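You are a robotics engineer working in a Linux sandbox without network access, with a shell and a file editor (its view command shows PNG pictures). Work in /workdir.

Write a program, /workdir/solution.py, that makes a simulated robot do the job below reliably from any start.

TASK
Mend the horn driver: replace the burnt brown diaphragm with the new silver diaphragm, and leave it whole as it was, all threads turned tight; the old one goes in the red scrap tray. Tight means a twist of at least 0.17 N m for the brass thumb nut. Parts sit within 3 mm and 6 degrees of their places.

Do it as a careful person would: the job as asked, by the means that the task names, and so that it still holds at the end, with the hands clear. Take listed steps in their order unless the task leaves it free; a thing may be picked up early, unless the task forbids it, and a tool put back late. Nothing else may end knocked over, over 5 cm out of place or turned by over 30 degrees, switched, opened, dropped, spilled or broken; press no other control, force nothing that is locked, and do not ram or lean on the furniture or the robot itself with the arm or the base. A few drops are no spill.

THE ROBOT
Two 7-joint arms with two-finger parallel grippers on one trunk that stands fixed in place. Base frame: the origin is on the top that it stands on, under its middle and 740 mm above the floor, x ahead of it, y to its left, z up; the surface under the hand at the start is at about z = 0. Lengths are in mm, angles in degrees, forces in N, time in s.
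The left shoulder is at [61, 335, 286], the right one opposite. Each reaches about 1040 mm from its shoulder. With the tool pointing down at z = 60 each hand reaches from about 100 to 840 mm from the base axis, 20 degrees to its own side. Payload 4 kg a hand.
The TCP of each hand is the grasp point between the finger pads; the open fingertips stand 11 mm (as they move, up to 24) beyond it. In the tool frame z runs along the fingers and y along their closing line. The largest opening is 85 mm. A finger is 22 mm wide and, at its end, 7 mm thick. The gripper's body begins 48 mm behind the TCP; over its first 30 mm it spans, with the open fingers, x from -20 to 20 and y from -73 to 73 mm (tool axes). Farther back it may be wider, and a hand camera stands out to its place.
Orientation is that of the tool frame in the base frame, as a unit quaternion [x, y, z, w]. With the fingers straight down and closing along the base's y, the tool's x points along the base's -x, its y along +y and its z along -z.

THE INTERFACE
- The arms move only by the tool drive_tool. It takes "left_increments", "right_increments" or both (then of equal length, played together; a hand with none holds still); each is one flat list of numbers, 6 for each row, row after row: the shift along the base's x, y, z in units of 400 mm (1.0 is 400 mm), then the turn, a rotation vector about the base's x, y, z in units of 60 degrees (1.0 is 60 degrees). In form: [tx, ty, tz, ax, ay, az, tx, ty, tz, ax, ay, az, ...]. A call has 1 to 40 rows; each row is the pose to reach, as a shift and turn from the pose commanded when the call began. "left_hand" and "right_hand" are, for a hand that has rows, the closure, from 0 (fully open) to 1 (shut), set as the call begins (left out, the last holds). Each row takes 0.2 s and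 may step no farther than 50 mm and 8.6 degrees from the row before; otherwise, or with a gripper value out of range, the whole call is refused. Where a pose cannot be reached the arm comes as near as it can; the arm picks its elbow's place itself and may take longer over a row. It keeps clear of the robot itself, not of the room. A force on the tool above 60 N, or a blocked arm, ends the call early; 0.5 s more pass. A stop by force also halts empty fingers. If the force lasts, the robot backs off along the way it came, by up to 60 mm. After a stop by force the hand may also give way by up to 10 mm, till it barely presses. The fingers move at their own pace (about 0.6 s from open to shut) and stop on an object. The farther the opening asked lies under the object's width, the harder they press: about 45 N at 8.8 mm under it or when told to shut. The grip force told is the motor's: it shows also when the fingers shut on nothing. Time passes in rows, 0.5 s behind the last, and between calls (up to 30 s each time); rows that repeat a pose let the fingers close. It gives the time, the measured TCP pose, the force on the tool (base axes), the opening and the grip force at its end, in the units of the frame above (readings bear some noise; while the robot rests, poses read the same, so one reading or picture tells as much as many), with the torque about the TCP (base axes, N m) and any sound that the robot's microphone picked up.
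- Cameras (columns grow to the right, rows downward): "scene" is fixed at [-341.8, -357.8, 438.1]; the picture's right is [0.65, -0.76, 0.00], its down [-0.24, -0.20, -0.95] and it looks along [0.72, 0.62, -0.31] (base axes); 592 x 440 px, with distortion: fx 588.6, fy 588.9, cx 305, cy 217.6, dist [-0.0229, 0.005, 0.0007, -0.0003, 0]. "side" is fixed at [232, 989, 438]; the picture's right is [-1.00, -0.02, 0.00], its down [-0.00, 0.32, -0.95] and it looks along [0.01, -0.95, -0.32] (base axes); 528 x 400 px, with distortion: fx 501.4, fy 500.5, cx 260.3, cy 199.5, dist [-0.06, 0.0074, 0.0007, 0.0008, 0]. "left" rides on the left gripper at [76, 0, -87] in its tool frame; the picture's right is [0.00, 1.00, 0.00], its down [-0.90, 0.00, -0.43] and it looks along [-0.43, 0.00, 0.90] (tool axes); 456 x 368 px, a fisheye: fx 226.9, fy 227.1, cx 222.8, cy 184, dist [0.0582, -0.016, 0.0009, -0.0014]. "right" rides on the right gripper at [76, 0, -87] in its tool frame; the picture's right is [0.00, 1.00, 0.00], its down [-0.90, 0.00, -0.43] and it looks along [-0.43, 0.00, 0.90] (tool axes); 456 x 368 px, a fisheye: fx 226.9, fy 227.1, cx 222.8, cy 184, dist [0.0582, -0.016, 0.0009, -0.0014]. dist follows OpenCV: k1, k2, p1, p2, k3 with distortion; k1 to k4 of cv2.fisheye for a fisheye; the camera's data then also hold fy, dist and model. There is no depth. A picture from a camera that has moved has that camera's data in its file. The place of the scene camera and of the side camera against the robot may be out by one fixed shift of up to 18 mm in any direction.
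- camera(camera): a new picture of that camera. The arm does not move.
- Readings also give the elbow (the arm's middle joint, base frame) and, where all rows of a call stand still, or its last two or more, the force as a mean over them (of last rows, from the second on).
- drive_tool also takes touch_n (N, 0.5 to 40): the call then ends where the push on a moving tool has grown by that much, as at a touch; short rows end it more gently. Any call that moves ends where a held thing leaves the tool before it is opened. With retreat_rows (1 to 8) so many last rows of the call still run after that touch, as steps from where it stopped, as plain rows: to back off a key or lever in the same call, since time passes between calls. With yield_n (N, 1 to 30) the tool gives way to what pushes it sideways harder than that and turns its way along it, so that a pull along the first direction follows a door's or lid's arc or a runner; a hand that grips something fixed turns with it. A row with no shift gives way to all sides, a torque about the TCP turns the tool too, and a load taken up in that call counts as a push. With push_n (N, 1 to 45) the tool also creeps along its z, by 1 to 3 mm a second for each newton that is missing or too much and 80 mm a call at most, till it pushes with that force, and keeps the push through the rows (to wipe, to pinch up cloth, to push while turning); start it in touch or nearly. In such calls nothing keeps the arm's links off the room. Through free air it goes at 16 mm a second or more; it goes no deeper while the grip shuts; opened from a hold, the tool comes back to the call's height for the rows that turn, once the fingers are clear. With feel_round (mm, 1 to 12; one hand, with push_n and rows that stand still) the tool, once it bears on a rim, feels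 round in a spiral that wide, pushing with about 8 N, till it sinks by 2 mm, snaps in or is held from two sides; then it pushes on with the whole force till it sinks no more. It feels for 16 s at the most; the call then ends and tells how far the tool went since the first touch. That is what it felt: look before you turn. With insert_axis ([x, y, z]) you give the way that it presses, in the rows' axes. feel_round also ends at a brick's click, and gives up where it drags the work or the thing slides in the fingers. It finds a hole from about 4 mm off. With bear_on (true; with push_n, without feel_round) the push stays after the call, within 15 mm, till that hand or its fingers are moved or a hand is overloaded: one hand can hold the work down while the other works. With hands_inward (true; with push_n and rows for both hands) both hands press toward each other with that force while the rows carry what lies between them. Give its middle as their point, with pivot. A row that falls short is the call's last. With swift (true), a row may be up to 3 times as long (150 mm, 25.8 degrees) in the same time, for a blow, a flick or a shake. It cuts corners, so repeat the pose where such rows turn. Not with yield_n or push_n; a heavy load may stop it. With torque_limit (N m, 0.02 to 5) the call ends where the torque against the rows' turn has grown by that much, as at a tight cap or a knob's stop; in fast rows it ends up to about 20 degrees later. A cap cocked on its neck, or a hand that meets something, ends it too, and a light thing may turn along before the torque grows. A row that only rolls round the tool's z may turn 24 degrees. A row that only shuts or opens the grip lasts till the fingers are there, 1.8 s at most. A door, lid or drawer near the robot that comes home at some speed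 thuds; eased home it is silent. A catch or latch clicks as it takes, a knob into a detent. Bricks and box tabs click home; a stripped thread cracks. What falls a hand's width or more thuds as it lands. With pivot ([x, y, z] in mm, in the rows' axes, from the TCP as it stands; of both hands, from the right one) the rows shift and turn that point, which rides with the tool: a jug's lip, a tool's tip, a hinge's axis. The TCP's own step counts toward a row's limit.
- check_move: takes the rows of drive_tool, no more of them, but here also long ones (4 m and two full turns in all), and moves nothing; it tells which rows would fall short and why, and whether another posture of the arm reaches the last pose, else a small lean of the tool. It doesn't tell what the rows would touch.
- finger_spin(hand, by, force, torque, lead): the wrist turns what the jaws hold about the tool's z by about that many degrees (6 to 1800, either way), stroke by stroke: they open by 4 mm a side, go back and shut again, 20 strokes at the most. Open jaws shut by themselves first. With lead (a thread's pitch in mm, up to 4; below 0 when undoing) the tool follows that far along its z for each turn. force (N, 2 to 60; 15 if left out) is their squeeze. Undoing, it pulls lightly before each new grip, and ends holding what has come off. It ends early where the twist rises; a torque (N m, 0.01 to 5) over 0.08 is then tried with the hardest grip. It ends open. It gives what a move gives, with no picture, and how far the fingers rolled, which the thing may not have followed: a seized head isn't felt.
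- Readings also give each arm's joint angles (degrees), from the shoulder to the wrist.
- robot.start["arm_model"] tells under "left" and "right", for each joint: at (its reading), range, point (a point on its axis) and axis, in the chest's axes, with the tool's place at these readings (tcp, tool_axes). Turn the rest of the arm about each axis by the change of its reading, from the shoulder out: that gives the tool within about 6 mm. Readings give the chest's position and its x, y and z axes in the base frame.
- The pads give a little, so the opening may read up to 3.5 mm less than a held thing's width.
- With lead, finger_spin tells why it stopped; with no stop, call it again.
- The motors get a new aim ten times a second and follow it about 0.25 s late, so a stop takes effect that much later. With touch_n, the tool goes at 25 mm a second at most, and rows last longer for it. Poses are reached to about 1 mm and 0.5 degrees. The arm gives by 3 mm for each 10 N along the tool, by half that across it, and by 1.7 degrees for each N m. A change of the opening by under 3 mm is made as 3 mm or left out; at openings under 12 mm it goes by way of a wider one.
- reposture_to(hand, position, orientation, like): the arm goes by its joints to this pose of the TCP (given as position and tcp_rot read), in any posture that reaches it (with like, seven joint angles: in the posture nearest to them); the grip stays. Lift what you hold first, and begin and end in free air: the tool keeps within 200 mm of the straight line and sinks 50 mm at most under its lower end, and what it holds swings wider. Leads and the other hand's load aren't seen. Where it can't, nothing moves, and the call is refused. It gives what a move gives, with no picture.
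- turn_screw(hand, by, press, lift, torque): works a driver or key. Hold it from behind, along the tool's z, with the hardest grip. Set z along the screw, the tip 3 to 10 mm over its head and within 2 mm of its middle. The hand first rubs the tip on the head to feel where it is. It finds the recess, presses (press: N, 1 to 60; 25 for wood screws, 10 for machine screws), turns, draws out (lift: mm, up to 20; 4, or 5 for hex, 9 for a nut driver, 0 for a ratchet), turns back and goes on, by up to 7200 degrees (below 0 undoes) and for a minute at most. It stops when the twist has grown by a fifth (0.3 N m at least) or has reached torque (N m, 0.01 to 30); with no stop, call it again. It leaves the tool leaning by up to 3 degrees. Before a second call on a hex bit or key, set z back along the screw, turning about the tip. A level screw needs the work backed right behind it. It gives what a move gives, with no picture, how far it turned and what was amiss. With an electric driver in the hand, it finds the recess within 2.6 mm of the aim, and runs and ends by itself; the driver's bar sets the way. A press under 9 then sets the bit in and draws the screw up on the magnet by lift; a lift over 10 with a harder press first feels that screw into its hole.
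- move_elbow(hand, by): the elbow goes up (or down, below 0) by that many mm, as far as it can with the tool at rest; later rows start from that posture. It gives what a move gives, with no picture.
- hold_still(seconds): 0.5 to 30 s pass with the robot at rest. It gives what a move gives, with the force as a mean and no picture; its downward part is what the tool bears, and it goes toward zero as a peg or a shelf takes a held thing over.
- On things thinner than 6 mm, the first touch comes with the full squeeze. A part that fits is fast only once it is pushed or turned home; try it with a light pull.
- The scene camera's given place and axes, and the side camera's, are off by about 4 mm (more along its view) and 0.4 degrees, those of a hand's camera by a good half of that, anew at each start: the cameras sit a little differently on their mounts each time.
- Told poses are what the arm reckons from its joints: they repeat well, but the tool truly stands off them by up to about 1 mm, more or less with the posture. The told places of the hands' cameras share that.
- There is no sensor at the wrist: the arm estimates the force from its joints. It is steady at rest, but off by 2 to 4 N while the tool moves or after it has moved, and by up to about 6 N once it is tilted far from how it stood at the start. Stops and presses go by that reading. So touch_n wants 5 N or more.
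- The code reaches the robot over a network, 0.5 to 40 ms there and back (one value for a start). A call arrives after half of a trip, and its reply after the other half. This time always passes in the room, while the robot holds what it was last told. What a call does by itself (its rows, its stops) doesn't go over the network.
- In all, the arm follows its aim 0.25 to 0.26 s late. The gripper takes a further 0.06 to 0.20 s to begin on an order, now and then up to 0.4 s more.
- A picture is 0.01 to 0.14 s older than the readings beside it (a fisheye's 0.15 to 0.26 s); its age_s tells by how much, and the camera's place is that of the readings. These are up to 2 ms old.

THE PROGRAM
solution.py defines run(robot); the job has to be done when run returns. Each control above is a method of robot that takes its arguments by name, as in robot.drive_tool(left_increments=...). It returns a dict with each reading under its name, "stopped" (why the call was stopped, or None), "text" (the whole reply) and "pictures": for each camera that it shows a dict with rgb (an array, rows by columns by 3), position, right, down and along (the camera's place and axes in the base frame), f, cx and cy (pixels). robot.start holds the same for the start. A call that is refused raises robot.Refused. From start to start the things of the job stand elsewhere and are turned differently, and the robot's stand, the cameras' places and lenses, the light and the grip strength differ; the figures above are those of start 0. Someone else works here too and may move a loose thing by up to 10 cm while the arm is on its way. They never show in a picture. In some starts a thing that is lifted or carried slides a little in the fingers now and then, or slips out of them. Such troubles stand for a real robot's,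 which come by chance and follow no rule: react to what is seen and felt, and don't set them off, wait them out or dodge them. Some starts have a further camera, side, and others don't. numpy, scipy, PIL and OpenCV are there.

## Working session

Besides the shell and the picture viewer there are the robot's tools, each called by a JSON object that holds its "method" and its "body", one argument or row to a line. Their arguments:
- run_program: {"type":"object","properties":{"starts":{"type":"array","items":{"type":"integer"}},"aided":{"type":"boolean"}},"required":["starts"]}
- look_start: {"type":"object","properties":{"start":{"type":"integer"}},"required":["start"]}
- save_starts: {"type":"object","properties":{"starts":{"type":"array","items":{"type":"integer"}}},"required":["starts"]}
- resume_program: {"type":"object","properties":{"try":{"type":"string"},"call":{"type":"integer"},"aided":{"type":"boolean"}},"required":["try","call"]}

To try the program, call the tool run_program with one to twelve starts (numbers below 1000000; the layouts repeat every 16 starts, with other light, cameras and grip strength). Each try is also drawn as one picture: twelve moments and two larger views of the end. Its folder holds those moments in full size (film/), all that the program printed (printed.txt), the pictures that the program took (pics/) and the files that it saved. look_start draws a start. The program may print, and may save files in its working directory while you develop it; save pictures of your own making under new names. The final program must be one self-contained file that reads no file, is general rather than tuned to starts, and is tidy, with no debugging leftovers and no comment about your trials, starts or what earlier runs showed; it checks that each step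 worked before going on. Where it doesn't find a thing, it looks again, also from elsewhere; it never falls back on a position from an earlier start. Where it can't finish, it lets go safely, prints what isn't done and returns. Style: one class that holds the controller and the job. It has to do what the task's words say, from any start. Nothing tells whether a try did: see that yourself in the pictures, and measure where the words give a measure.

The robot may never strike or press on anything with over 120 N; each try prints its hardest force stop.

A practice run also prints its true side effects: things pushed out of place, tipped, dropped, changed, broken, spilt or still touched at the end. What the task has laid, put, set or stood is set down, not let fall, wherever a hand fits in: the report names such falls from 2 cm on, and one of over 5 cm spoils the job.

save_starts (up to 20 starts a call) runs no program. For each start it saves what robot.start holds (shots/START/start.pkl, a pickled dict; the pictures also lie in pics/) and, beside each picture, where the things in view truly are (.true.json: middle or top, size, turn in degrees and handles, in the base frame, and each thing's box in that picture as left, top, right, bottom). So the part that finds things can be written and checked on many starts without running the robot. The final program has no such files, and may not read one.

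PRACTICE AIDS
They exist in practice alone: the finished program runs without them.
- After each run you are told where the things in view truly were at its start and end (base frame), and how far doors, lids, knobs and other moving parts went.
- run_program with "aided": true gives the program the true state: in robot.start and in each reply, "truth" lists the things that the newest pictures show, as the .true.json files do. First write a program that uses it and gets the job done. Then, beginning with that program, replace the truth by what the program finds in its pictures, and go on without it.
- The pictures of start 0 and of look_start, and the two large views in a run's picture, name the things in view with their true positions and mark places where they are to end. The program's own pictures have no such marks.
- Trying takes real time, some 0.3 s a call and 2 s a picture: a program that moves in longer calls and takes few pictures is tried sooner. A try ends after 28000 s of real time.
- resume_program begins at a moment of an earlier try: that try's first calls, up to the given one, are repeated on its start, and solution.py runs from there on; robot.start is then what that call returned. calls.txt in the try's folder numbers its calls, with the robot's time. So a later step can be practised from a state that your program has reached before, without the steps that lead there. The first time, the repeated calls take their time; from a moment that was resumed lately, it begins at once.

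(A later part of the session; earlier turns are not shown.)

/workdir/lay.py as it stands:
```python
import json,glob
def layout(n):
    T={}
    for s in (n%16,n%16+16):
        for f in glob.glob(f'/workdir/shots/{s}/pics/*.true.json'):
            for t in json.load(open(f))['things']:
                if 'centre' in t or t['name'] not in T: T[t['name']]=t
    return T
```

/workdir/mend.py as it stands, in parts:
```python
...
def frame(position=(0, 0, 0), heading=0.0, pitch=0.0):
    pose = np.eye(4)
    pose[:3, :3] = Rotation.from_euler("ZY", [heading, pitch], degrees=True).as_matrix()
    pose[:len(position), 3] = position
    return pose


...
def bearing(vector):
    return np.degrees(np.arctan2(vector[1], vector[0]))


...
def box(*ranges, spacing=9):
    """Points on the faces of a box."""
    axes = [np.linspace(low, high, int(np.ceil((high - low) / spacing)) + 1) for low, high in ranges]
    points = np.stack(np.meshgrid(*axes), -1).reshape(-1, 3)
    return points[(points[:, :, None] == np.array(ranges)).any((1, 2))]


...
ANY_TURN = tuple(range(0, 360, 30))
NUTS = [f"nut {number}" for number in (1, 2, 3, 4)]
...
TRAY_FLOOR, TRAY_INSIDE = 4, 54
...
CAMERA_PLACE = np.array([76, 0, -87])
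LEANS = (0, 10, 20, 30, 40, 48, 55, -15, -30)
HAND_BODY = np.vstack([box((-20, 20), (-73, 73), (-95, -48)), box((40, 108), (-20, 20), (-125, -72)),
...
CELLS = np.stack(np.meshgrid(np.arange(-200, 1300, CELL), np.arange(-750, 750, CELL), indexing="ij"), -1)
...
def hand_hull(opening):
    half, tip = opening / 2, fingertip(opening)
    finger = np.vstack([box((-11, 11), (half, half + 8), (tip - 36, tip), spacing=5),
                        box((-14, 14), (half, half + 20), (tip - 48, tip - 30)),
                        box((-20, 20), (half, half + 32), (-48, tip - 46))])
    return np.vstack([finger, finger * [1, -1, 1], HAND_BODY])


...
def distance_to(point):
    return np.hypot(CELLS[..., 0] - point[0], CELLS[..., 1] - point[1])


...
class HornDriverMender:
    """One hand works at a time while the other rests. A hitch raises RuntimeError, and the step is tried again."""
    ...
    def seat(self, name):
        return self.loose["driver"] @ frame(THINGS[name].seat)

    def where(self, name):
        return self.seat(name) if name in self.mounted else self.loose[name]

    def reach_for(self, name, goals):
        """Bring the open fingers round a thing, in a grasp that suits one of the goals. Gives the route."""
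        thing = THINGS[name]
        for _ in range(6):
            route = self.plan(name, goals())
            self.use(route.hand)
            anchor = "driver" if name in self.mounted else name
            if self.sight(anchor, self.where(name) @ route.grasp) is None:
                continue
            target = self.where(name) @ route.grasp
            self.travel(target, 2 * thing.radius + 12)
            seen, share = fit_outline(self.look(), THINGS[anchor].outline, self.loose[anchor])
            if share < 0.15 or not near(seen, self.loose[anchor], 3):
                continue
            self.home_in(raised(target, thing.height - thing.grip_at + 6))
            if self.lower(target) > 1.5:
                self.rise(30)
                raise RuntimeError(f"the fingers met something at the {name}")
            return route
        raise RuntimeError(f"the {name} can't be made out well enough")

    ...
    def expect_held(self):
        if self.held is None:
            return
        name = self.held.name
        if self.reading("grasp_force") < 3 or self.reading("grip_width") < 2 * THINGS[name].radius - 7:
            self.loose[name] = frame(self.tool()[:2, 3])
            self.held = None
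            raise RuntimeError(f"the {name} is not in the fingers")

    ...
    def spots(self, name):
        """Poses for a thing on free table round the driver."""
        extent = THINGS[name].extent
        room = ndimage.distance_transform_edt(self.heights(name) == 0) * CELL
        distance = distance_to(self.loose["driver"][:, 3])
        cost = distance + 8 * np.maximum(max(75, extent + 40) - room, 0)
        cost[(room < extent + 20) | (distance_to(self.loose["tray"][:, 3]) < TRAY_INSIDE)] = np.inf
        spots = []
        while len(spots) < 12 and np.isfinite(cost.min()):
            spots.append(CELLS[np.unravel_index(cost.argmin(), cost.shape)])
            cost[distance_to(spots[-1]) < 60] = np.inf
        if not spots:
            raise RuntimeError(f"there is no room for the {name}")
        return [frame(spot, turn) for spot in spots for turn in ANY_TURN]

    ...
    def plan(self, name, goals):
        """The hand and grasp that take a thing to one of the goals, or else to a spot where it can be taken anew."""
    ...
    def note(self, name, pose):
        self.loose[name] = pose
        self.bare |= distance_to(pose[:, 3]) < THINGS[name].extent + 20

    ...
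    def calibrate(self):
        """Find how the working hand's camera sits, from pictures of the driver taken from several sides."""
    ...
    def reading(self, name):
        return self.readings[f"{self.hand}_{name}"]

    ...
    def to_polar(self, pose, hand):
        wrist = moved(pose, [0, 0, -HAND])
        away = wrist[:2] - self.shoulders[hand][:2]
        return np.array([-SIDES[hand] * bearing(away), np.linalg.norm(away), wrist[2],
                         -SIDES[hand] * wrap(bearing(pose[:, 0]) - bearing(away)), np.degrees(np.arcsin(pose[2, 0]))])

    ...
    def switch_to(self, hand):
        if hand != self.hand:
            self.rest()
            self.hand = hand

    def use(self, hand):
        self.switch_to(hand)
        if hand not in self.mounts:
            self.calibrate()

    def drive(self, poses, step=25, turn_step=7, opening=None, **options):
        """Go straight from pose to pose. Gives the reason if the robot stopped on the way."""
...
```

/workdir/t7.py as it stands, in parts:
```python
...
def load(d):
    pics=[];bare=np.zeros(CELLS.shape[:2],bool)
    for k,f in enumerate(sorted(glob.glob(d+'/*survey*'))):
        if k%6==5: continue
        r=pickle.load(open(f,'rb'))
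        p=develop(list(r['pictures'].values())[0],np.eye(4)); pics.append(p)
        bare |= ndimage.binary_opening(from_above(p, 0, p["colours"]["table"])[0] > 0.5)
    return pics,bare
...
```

View /tmp/m.png

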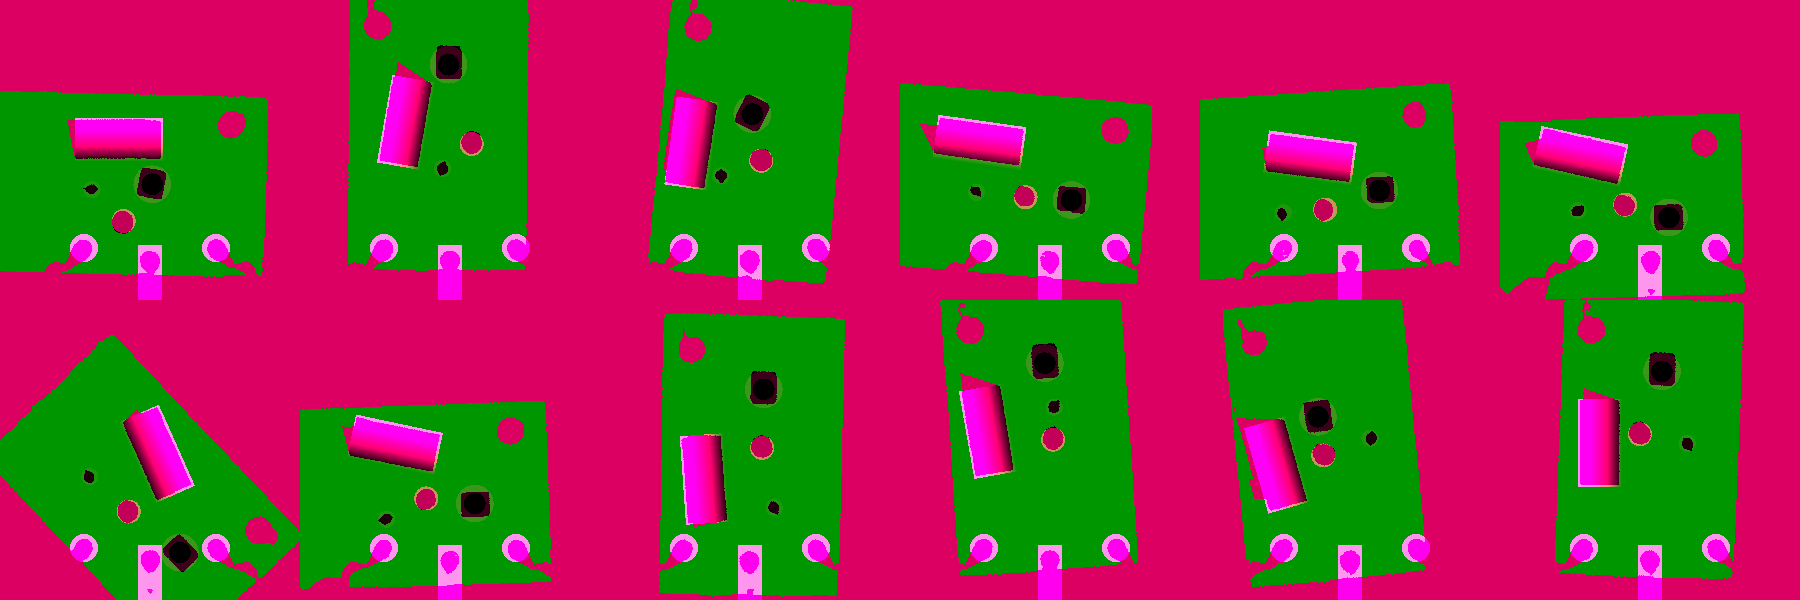

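```bash
cd /workdir && python3 - <<'E'
import lay
for k,v in lay.layout(0).items(): print(k,{a:b for a,b in v.items() if a not in('name','box')})
E
cat > t8.py <<'E'
import pickle,glob,time,types,lay,os,sys
from mend import *
from t7 import load
np.set_printoptions(precision=0,suppress=True,linewidth=200)
def state(n):
    m=HornDriverMender(types.SimpleNamespace(start=pickle.load(open(f'shots/{n}/start.pkl','rb'))))
    T=lay.layout(n); f=f'/tmp/bare{n}.npy'
    if not os.path.exists(f):
        d=f'runs/010_start{n+32}'
        if os.path.exists(d): np.save(f,load(d)[1])
        else: np.save(f,(CELLS[...,0]>-30)&(CELLS[...,0]<1250)&(CELLS[...,1]>-380)&(CELLS[...,1]<450))
    m.bare=np.load(f)
    m.leaflet=frame(T['leaflet']['centre'][:2],T['leaflet']['yaw'])
    for nn,tn in(('driver','horn driver magnet'),('tray','red scrap tray'),('new diaphragm','new silver diaphragm')):
        m.note(nn,frame((T[tn].get('centre') or T[tn].get('top'))[:2],T[tn].get('yaw',0)))
    return m
def desc(m,name,r):
    a=m.to_polar(m.where(name)@r.grasp,r.hand);b=m.to_polar(r.goal@r.grasp,r.hand)
    return f"{name[:3]+name[-1]}:{r.hand[0]}{'' if r.direct else '*'} tw{a[3]:.0f}>{b[3]:.0f}"+(f" L{a[4]:.0f}" if abs(a[4])>1 else '')
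if __name__=='__main__':
  for n in map(int,sys.argv[1:]) if sys.argv[1:] else range(16):
    m=state(n);out=[];t0=time.time()
    def go(name,goals,mount=False):
        for _ in range(4):
            try: r=m.plan(name,goals())
            except RuntimeError as e: out.append('!!'+str(e));return
            out.append(desc(m,name,r)+('' if mount and r.direct else str(r.goal[:2,3]))); m.hand=r.hand
            m.mounted.discard(name); m.note(name,r.goal)
            if r.direct:
                if mount: m.loose.pop(name); m.mounted.add(name)
                return
    for name in NUTS+['cover','ring']: go(name,lambda:m.spots(name))
    go('old diaphragm',lambda:[frame((*m.loose["tray"][:2, 3], TRAY_FLOOR), turn) for turn in ANY_TURN])
    for name in ['new diaphragm','ring','cover']+NUTS: go(name,lambda:[m.seat(name)],True)
    print(n,round(time.time()-t0),'s',' | '.join(out),flush=True)
E
timeout 560 python3 t8.py
```

```text
horn driver magnet {'centre': [191.0, 131.0, 41.0], 'size': [115.0, 115.0, 81.0], 'yaw': -115.0, 'tilt': 0, 'foot_top_z': [0.0, 81.0]}
new silver diaphragm {'centre': [354.0, 288.0, 8.0], 'size': [72.0, 56.0, 15.0], 'yaw': 84.0, 'tilt': 0, 'foot_top_z': [0.0, 15.0]}
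blue clamp ring {'centre': [191.0, 131.0, 61.0], 'size': [81.0, 81.0, 10.0], 'yaw': -115.0, 'tilt': 0, 'foot_top_z': [56.0, 66.0]}
black back cover {'centre': [191.0, 131.0, 74.0], 'size': [81.0, 81.0, 16.0], 'yaw': -115.0, 'tilt': 0, 'foot_top_z': [66.0, 82.0]}
brass thumb nut {'centre': [148.0, 115.0, 83.0], 'size': [22.0, 22.0, 25.0], 'yaw': -115.0, 'tilt': 0, 'foot_top_z': [71.0, 96.0]}
burnt brown diaphragm {'centre': [191.0, 131.0, 51.0], 'size': [72.0, 56.0, 15.0], 'yaw': -115.0, 'tilt': 0, 'foot_top_z': [44.0, 59.0]}
red scrap tray {'centre': [379.0, -9.0, 15.0], 'size': [140.0, 120.0, 30.0], 'yaw': -12.0, 'tilt': 0, 'foot_top_z': [0.0, 30.0]}
leaflet {'centre': [598.0, 157.0, 133.0], 'size': [420.0, 193.0, 265.0], 'yaw': -90.0, 'tilt': 0, 'foot_top_z': [0.0, 265.0]}
0 24 s nut1:r tw-6>-2[322. 160.] | nut2:r tw-12>6[410. 158.] | nut3:r tw-5>25[ 15. 175.] | nut4:r tw-14>-12[248. 248.] | covr:r tw-9>-7[190. -22.] | ring:r tw-9>13[222. 352.] | oldm:r tw-9>15[379.  -9.] | newm:r* tw-21>76[342. 252.] | newm:r tw-64>-9 | ring:r tw13>-9 | covr:r tw-7>-9 | nut1:r tw-2>-6 | nut2:r tw6>-12 | nut3:r tw25>-5 | nut4:r tw-12>-14
1 24 s nut1:r tw9>0[ 452. -108.] | nut2:r tw-12>-7[ 532. -272.] | nut3:r tw13>-7[ 620. -260.] | nut4:r tw13>12[ 480. -192.] | covr:r tw43>-12[358. -60.] | ring:r tw43>-5[588.  40.] | !!no hand can take the old diaphragm where it belongs | newm:r tw-63>43 | ring:r tw-5>43 | covr:r tw-12>43 | nut1:r tw0>9 | nut2:r tw-7>-12 | nut3:r tw-7>13 | nut4:r tw12>13
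2 30 s nut1:r tw15>-12[ 548. -222.] | nut2:r tw15>13[385.  20.] | nut3:r tw10>10[ 605. -135.] | nut4:r tw-10>-8[ 472. -270.] | covr:r tw45>1[280.  40.] | ring:r tw45>-4[ 632. -288.] | oldm:r* tw-45>11[ 478. -185.] | oldm:r tw12>5 L10[725. -15.] | newm:r tw129>-45 | ring:r tw-4>45 | covr:r tw1>45 | nut1:r tw-12>15 | nut2:r tw13>15 | nut3:r tw10>10 | nut4:r tw-8>-10
3 25 s nut1:r tw-2>8[125. 138.] | nut2:r tw-8>-9[468.   2.] | nut3:r tw-2>11[162. 218.] | nut4:r tw-9>-1[470. -85.] | covr:r tw-5>5[578. -90.] | ring:r tw-5>12[ 468. -195.] | oldm:r tw-5>-13[ 302. -108.] | newm:l tw-30>-94 | ring:l tw8>-4 | covr:l tw21>-4 | nut1:r tw8>-2 | nut2:r tw-9>-8 | nut3:r tw11>-2 | nut4:r tw-1>-9
4 23 s nut1:r tw4>13[188. 240.] | nut2:r tw-3>-23[118. 130.] | nut3:r tw4>0[250.  -2.] | nut4:r tw-4>-10[265. 245.] | covr:r tw0>26[ 22. 172.] | ring:r tw0>15[158.  22.] | oldm:r tw0>-2[ 347. -150.] | newm:r tw-77>0 | ring:r tw15>0 | covr:r tw26>0 | nut1:r tw13>4 | nut2:r tw-23>-3 | nut3:r tw0>4 | nut4:r tw-10>-4
5 25 s nut1:r tw-11>9[150. 215.] | nut2:r tw14>-6[448. -52.] | nut3:r tw-9>-9[492.  22.] | nut4:r tw12>13[362.  -2.] | covr:r tw-14>0[ 62. 152.] | ring:r tw-14>6[ 530. -120.] | oldm:r tw-14>3[217. -89.] | newm:r tw60>-14 | ring:r tw6>-14 | covr:r tw0>-14 | nut1:r tw9>-11 | nut2:r tw-6>14 | nut3:r tw-9>-9 | nut4:r tw13>12
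6 25 s nut1:r tw3>6[378. 110.] | nut2:r tw13>12[180. 228.] | nut3:r tw11>-1[ 55. 148.] | nut4:r tw7>-5[315. 222.] | covr:r tw-21>-12[-48. 178.] | ring:r tw-21>9[462. 175.] | oldm:l tw-6>-3[  39. -148.] | newm:l* tw6>-29[202. -42.] | newm:l tw111>-6 | ring:l tw9>-6 | covr:r tw-12>-21 | nut1:r tw6>3 | nut2:r tw12>13 | nut3:r tw-1>11 | nut4:r tw-5>7
7 26 s nut1:r tw10>-5[435. -65.] | nut2:r tw2>9[135. 168.] | nut3:r tw9>14[382.   8.] | nut4:r tw2>15[208. 202.] | covr:r tw6>-4[ 28. 152.] | ring:r tw6>4[ 535. -102.] | oldm:r tw6>-13[ 277. -125.] | newm:r* tw-20>37[178.  55.] | newm:r tw-103>6 | ring:r tw4>6 | covr:r tw-4>6 | nut1:r tw-5>10 | nut2:r tw9>2 | nut3:r tw14>9 | nut4:r tw15>2
8 28 s nut1:r tw-1>-6[430. -60.] | nut2:r tw-4>10[ 492. -175.] | nut3:r tw-6>-10[ 542. -248.] | nut4:r tw2>14[410.  28.] | covr:r tw28>-3[ 635. -302.] | ring:r tw28>5[302.  12.] | oldm:r* tw-62>14[ 662. -160.] | oldm:r tw-31>2 L20[853. -70.] | newm:l tw83>-4 | ring:l tw-23>-4 | covr:r tw-3>28 | nut1:r tw-6>-1 | nut2:r tw10>-4 | nut3:r tw-10>-6 | nut4:r tw14>2
9 29 s nut1:r tw7>-0[482. -82.] | nut2:r tw13>9[ 540. -150.] | nut3:r tw7>-9[468.   5.] | nut4:r tw12>-9[400. -52.] | covr:r tw10>9[392.  82.] | ring:r tw10>-9[ 535. -258.] | !!no hand can take the old diaphragm where it belongs | newm:r* tw-27>30 L10[ 658. -192.] | newm:r tw-13>10 | ring:r tw-9>10 | covr:r tw9>10 | nut1:r tw-0>7 | nut2:r tw9>13 | nut3:r tw-9>7 | nut4:r tw-9>12
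10 27 s nut1:r tw-12>-5[405. -88.] | nut2:r tw-11>-9[460.  -2.] | nut3:r tw14>-5[ 525. -292.] | nut4:r tw-7>-7[ 608. -262.] | covr:r tw-41>11[352.   5.] | ring:r tw-41>14[480. 102.] | oldm:r* tw-41>-17[ 438. -212.] | oldm:l tw-20>-9 L30[893.  67.] | newm:l tw113>-26 | ring:l tw2>64 | covr:l tw-18>64 | nut1:l tw-20>8 | nut2:l tw-10>0 | nut3:r tw-5>14 | nut4:r tw-7>-7
11 28 s nut1:r tw-12>3[ 508. -100.] | nut2:r tw14>-8[455. -22.] | nut3:r tw12>12[390.  38.] | nut4:r tw-10>12[ 568. -165.] | covr:r tw16>2[348. 135.] | ring:r tw16>-7[ 605. -265.] | oldm:r* tw-74>-13[465.  52.] | oldm:r tw-19>14 L30[864. -58.] | newm:r tw-1>-74 | ring:r tw-7>16 | covr:r tw2>16 | nut1:r tw3>-12 | nut2:r tw-8>14 | nut3:r tw12>12 | nut4:r tw12>-10
12 25 s nut1:r tw-12>-3[478. -60.] | nut2:r tw-11>-3[ 650. -302.] | nut3:r tw13>-4[ 382. -115.] | nut4:r tw-6>-26[ 458. -135.] | covr:r tw-42>-15[385.  -8.] | ring:r tw-42>-13[ 680. -182.] | oldm:r* tw-42>-3[ 755. -298.] | oldm:r tw-3>-15 L30[ 910. -149.] | newm:r tw57>-42 | ring:r tw-13>-42 | covr:r tw-15>-42 | nut1:r tw-3>-12 | nut2:r tw-3>-11 | nut3:r tw-4>13 | nut4:r tw-26>-6
13 28 s nut1:r tw5>-2[300. 122.] | nut2:r tw12>2[ 488. -105.] | nut3:r tw6>7[345.  45.] | nut4:r tw11>-5[520.  -8.] | covr:r tw8>-10[398. -48.] | ring:r tw8>-11[200.  85.] | oldm:l tw-77>15[711. 154.] | newm:r tw-27>8 | ring:r tw-11>8 | covr:r tw-10>8 | nut1:r tw-2>5 | nut2:r tw2>12 | nut3:r tw7>6 | nut4:r tw-5>11
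14 27 s nut1:l tw-4>-3[492.  50.] | nut2:l tw-12>-9[405.  50.] | nut3:l tw-8>-14[432. -35.] | nut4:l tw-9>-14[500. -95.] | covr:l tw-38>6[ 402. -138.] | ring:l tw-38>7[318. -12.] | oldm:l* tw-38>52[582. -72.] | oldm:r tw36>4 L40[943. -61.] | newm:r* tw-25>33[ 545. -178.] | newm:r tw-107>-22 | ring:r tw-21>68 | covr:r tw1>68 | nut1:l tw-3>-4 | nut2:l tw-9>-12 | nut3:l tw-14>-8 | nut4:l tw-14>-9
15 25 s nut1:r tw-5>0[518. -70.] | nut2:r tw3>9[ 520. -158.] | nut3:r tw-2>-14[ 600. -198.] | nut4:r tw0>1[ 442. -115.] | covr:r tw29>-8[ 518. -265.] | ring:r tw29>-5[ 675. -272.] | oldm:r* tw29>18[368. -58.] | oldm:l tw36>-3 L20[827.   9.] | newm:r tw46>29 | ring:r tw-5>29 | covr:r tw-8>29 | nut1:r tw0>-5 | nut2:r tw9>3 | nut3:r tw-14>-2 | nut4:r tw1>0
```

```bash
cd /workdir && df -h . | tail -1 && python3 - <<'E'
s=open('mend.py').read()
s=s.replace('''                        box((-14, 14), (half, half + 20), (tip - 48, tip - 30)),
                        box((-20, 20), (half, half + 32), (-48, tip - 46))])''','''                        box((-14, 14), (half, half + 20), (tip - 48, tip - 34)),
                        box((-14, 14), (half, half + 32), (-48, tip - 46))])''')
s=s.replace('''        cost[(room < extent + 20) | (distance_to(self.loose["tray"][:, 3]) < TRAY_INSIDE)] = np.inf
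''','''        cost[(room < extent + 20) | (distance_to(self.loose["tray"][:, 3]) < TRAY_INSIDE)] = np.inf
        cost[CELLS[..., 0] < 170] = np.inf
''')
s=s.replace('''            self.use(route.hand)
            anchor''','''            self.switch_to(route.hand)
            if route.hand not in self.mounts:
                self.calibrate()
                continue
            anchor''')
s=s.replace('''    def use(self, hand):
        self.switch_to(hand)
        if hand not in self.mounts:
            self.calibrate()

''','')
s=s.replace("LEANS = (0, 10, 20, 30, 40, 48, 55, -15, -30)","LEANS = (0, 10, 20, 30, 40, 47, 53, 58, -15, -30)")
s=s.replace('''self.reading("grasp_force") < 3 or''','''self.reading("grasp_force") < 1.5 or''')
open('mend.py','w').write(s)
E
python3 t8.py 0 1 6 9 7
cat > tail.py <<'E'


# ------------------------------------------------------------------ DEV LOGGING
import pickle, time, traceback
np.set_printoptions(precision=1, suppress=True, linewidth=250)
_T = open("trace.txt", "w"); _D = [0]; _N = [0]; _P = []; _M = [None]; _t = [0.0]


def _f(v):
    if isinstance(v, np.ndarray) and v.shape == (4, 4):
        return f"<{v[0,3]:.1f} {v[1,3]:.1f} {v[2,3]:.1f} h{bearing(v[:,0]):.1f} t{np.degrees(np.arccos(min(1,abs(v[2,2])))):.1f}>"
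    if isinstance(v, dict): return "pic"
    if isinstance(v, SimpleNamespace): return "{" + " ".join(f"{k}={_f(x)}" for k, x in vars(v).items() if k in ("hand", "goal", "direct", "grasp", "name", "colour")) + "}"
    if isinstance(v, (tuple, list)): return "(" + ", ".join(map(_f, v[:6])) + ")"
    if isinstance(v, np.ndarray): return str(v) if v.size < 8 else "arr"
    if isinstance(v, (float, np.floating)): return f"{v:.2f}"
    if callable(v): return "fn"
    return str(v)


def _log(s):
    _T.write(" " * _D[0] + s + "\n"); _T.flush()


def _wrap(fn, name, skip):
    def w(*a, **k):
        _log(f"> {name} {_f(a[skip:])}"); _D[0] += 1
        try:
            r = fn(*a, **k)
        except Exception as e:
            _D[0] -= 1; _log(f"! {name} {e}"); raise
        _D[0] -= 1
        if r is not None: _log(f"< {name} {_f(r)}")
        return r
    return w


for _n in ("unscrew take_off scrap install screw_on final_twist reach_for lift_out set_aside set_down insert release plan "
           "recognise sight search is_seated calibrate home_in lower survey rest stand_up locate slid recover").split():
    if hasattr(HornDriverMender, _n): setattr(HornDriverMender, _n, _wrap(getattr(HornDriverMender, _n), _n, 1))
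_fo = fit_outline


def fit_outline(picture, outline, pose, *a, **k):
    r = _fo(picture, outline, pose, *a, **k); _log(f"= fit {_f(pose)} -> {_f(r)}"); return r


class _Proxy:
    def __init__(s, robot): s.r = robot; s.start = robot.start; s.Refused = robot.Refused

    def __getattr__(s, name):
        def call(**k):
            _N[0] += 1
            try:
                r = getattr(s.r, name)(**k)
            except s.r.Refused as e:
                _log(f"#{_N[0]} {name} REFUSED {e}"); raise
            m = _M[0]; h = m.hand
            if name == "camera":
                _P.append(dict(n=_N[0], truth=r.get("truth"), hand=h, readings={a: b for a, b in m.readings.items() if a != "pictures"},
                               mounts=dict(m.mounts), loose=dict(m.loose), mounted=set(m.mounted), held=m.held, leaflet=m.leaflet,
                               bare=np.packbits(m.bare)))
                pickle.dump(_P[-1], open(f"s_{len(_P):03d}.pkl", "wb"))
                _log(f"#{_N[0]} PIC {len(_P)}")
            elif f"{h}_position" in r:
                p = frame(r[f"{h}_position"]); p[:3, :3] = Rotation.from_quat(r[f"{h}_tcp_rot"]).as_matrix(); _t[0] = r["time_s"]
                extra = {a: b for a, b in k.items() if "increments" not in a and a not in ("hand", "position", "orientation")}
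                text = " TEXT " + " ".join(l for l in r["text"].split("\n") if not l.startswith(("left_", "right_", "time", "chest"))) if name == "finger_spin" or "feel_round" in k or r["stopped"] or "sound" in r["text"] else ""
                _log(f"#{_N[0]} {r['time_s']:.0f}s {name[:5]} {_f(p)} F{np.array(r[h + '_wrist_force'])} Tz{r[h + '_torque'][2]} w{r[h + '_grip_width']} g{r[h + '_grasp_force']} "
                     f"J{np.round(r[h + '_joint angles']).astype(int)} {extra or ''}{' STOP ' + r['stopped'] if r['stopped'] else ''}{text}")
            return r
        return call


def run(robot):
    _M[0] = HornDriverMender(_Proxy(robot)); t0 = time.time()
    try:
        _M[0].run()
    except Exception:
        _log(traceback.format_exc()); print("CRASH", traceback.format_exc()[-300:])
    print(f"{_N[0]} calls {len(_P)} pics {_t[0]:.0f}s sim {time.time() - t0:.0f}s real")
E
cat mend.py tail.py > solution.py; python3 -c "import ast;ast.parse(open('solution.py').read())"
```

```text
/dev/vda        252G  1.9G   80G   3% /
0 25 s nut1:r tw-6>-2[322. 160.] | nut2:r tw-12>6[410. 158.] | nut3:r tw-5>-12[248. 248.] | nut4:r tw-14>-8[190.  -2.] | covr:r tw-9>13[222. 352.] | ring:r tw-9>7[ 365. -198.] | oldm:r tw-9>15[379.  -9.] | newm:r* tw-21>76[342. 252.] | newm:r tw-64>-9 | ring:r tw7>-9 | covr:r tw13>-9 | nut1:r tw-2>-6 | nut2:r tw6>-12 | nut3:r tw-12>-5 | nut4:r tw-8>-14
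1 27 s nut1:r tw9>0[ 452. -108.] | nut2:r tw-12>-7[ 532. -272.] | nut3:r tw13>-7[ 620. -260.] | nut4:r tw13>12[ 480. -192.] | covr:r tw43>-12[358. -60.] | ring:r tw43>-5[588.  40.] | !!no hand can take the old diaphragm where it belongs | newm:r tw-63>43 | ring:r tw-5>43 | covr:r tw-12>43 | nut1:r tw0>9 | nut2:r tw-7>-12 | nut3:r tw-7>13 | nut4:r tw12>13
6 26 s nut1:r tw3>6[378. 110.] | nut2:r tw13>12[175. 225.] | nut3:r tw11>-5[315. 222.] | nut4:r tw7>10[460. 140.] | covr:r tw-21>-14[248. 305.] | ring:r tw-21>-36[190. -38.] | oldm:l tw-6>-3[  39. -148.] | newm:l* tw6>-7[410. 220.] | newm:r tw-28>69 | ring:r tw-36>-21 | covr:r tw-14>-21 | nut1:r tw6>3 | nut2:r tw12>13 | nut3:r tw-5>11 | nut4:r tw10>7
9 30 s nut1:r tw7>-0[482. -82.] | nut2:r tw13>9[ 540. -150.] | nut3:r tw7>-9[468.   5.] | nut4:r tw12>-9[400. -52.] | covr:r tw10>9[392.  82.] | ring:r tw10>-9[ 535. -258.] | !!no hand can take the old diaphragm where it belongs | newm:r* tw-27>30 L10[ 658. -192.] | newm:r tw-13>10 | ring:r tw-9>10 | covr:r tw9>10 | nut1:r tw-0>7 | nut2:r tw9>13 | nut3:r tw-9>7 | nut4:r tw-9>12
7 27 s nut1:r tw10>-5[435. -65.] | nut2:r tw2>14[382.   8.] | nut3:r tw9>14[170. 118.] | nut4:r tw2>1[522. -78.] | covr:r tw6>8[ 460. -170.] | ring:r tw6>5[630. -60.] | oldm:r tw6>-13[ 277. -125.] | newm:r* tw-20>67[228. 235.] | newm:r tw-73>6 | ring:r tw5>6 | covr:r tw8>6 | nut1:r tw-5>10 | nut2:r tw14>2 | nut3:r tw14>9 | nut4:r tw1>2
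```

{"method": "run_program", "body": {
  "starts": [4,13],
  "aided": true
}}

```text
start 4: the program ran to its end; ended at 1517 s after 471 calls; force stops 0; side effects: none; picture: runs/011_start4/film.png
truly, at the start (base frame, mm): horn driver magnet middle [250.0, 131.0, 41.0], turned -112.0 degrees; new silver diaphragm middle [231.0, 337.0, 8.0], turned 179.0 degrees; blue clamp ring middle [250.0, 131.0, 61.0], turned -112.0 degrees; black back cover middle [250.0, 131.0, 74.0], turned -112.0 degrees; brass thumb nut middle [268.0, 88.0, 83.0], turned -112.0 degrees; brass thumb nut middle [292.0, 149.0, 83.0], turned -112.0 degrees; brass thumb nut middle [232.0, 173.0, 83.0], turned -112.0 degrees; brass thumb nut middle [208.0, 113.0, 83.0], turned -112.0 degrees; burnt brown diaphragm middle [250.0, 131.0, 51.0], turned -112.0 degrees; red scrap tray top [347.0, -150.0, 4.0], turned -87.0 degrees; leaflet middle [505.0, 196.0, 133.0], turned -98.0 degrees; red scrap tray middle [347.0, -150.0, 15.0], turned -87.0 degrees
truly, at the end (base frame, mm): horn driver magnet middle [250.0, 131.0, 41.0], turned -112.0 degrees; new silver diaphragm middle [231.0, 337.0, 8.0], turned 179.0 degrees; blue clamp ring middle [535.0, -123.0, 5.0], turned -150.0 degrees; yellow damping pad middle [535.0, -123.0, 11.0], turned -150.0 degrees; black back cover middle [324.0, 275.0, 8.0], turned -120.0 degrees; brass thumb nut middle [304.0, 22.0, 13.0], turned 119.0 degrees; brass thumb nut middle [342.0, 185.0, 13.0], turned 69.0 degrees; brass thumb nut middle [158.0, 273.0, 10.0], turned -116.0 degrees; brass thumb nut middle [178.0, 17.0, 13.0], turned 92.0 degrees; burnt brown diaphragm middle [348.0, -150.0, 12.0], turned -150.0 degrees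; red scrap tray top [347.0, -150.0, 4.0], turned -87.0 degrees
Hitch in 'unscrew nut 2': the nut 2 is not in the fingers
Hitch in 'fit the new diaphragm': the right hand fell short of its pose
Hitch in 'fit the new diaphragm': the right hand fell short of its pose
Hitch in 'fit the new diaphragm': the right hand fell short of its pose
Hitch in 'fit the new diaphragm': the right hand fell short of its pose
Hitch in 'fit the new diaphragm': the right hand fell short of its pose
Hitch in 'fit the new diaphragm': the right hand fell short of its pose
Hitch in 'fit the new diaphragm': the right hand fell short of its pose
Hitch in 'fit the new diaphragm': the right hand fell short of its pose
Not done: fit the new diaphragm; fit the ring; fit the pad; fit the cover; screw nut 1 tight; screw nut 2 tight; screw nut 3 tight; screw nut 4 tight.
471 calls 77 pics 1517s sim 1977s real

start 13: the program ran to its end; ended at 2704 s after 1046 calls; force stops 0; side effects: none; picture: runs/011_start13/film.png
truly, at the start (base frame, mm): horn driver magnet middle [521.0, 125.0, 41.0], turned 53.0 degrees; new silver diaphragm middle [604.0, -107.0, 8.0], turned -5.0 degrees; blue clamp ring middle [521.0, 125.0, 61.0], turned 53.0 degrees; black back cover middle [521.0, 125.0, 74.0], turned 53.0 degrees; brass thumb nut middle [514.0, 171.0, 83.0], turned 53.0 degrees; brass thumb nut middle [475.0, 119.0, 83.0], turned 53.0 degrees; brass thumb nut middle [527.0, 80.0, 83.0], turned 53.0 degrees; brass thumb nut middle [566.0, 131.0, 83.0], turned 53.0 degrees; burnt brown diaphragm middle [521.0, 125.0, 51.0], turned 53.0 degrees; red scrap tray top [711.0, 154.0, 4.0], turned -173.0 degrees; leaflet middle [472.0, 362.0, 133.0], turned 16.0 degrees
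truly, at the end (base frame, mm): horn driver magnet middle [521.0, 125.0, 41.0], turned 53.0 degrees; new silver diaphragm middle [521.0, 124.0, 52.0], turned 53.0 degrees; blue clamp ring middle [521.0, 125.0, 65.0], turned 52.0 degrees; black back cover middle [520.0, 126.0, 78.0], turned 52.0 degrees; brass thumb nut middle [515.0, 171.0, 81.0], turned 75.0 degrees; brass thumb nut middle [419.0, 37.0, 13.0], turned -48.0 degrees; brass thumb nut middle [497.0, -6.0, 13.0], turned -87.0 degrees; brass thumb nut middle [608.0, 23.0, 13.0], turned -149.0 degrees; burnt brown diaphragm middle [713.0, 153.0, 12.0], turned -30.0 degrees; red scrap tray top [711.0, 154.0, 4.0], turned -173.0 degrees
Hitch in 'screw nut 1 tight': nut 1 isn't down on the cover
Hitch in 'screw nut 2 tight': the nut 2 doesn't go down into its place
Hitch in 'screw nut 2 tight': the nut 2 doesn't go down into its place
Hitch in 'screw nut 2 tight': the nut 2 doesn't go down into its place
Hitch in 'screw nut 2 tight': the nut 2 doesn't go down into its place
Hitch in 'screw nut 2 tight': the nut 2 doesn't go down into its place
Hitch in 'screw nut 2 tight': the nut 2 doesn't go down into its place
Hitch in 'screw nut 2 tight': the nut 2 doesn't go down into its place
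Hitch in 'screw nut 2 tight': the nut 2 doesn't go down into its place
Not done: screw nut 2 tight; screw nut 3 tight; screw nut 4 tight.
1046 calls 172 pics 2704s sim 3750s real
```

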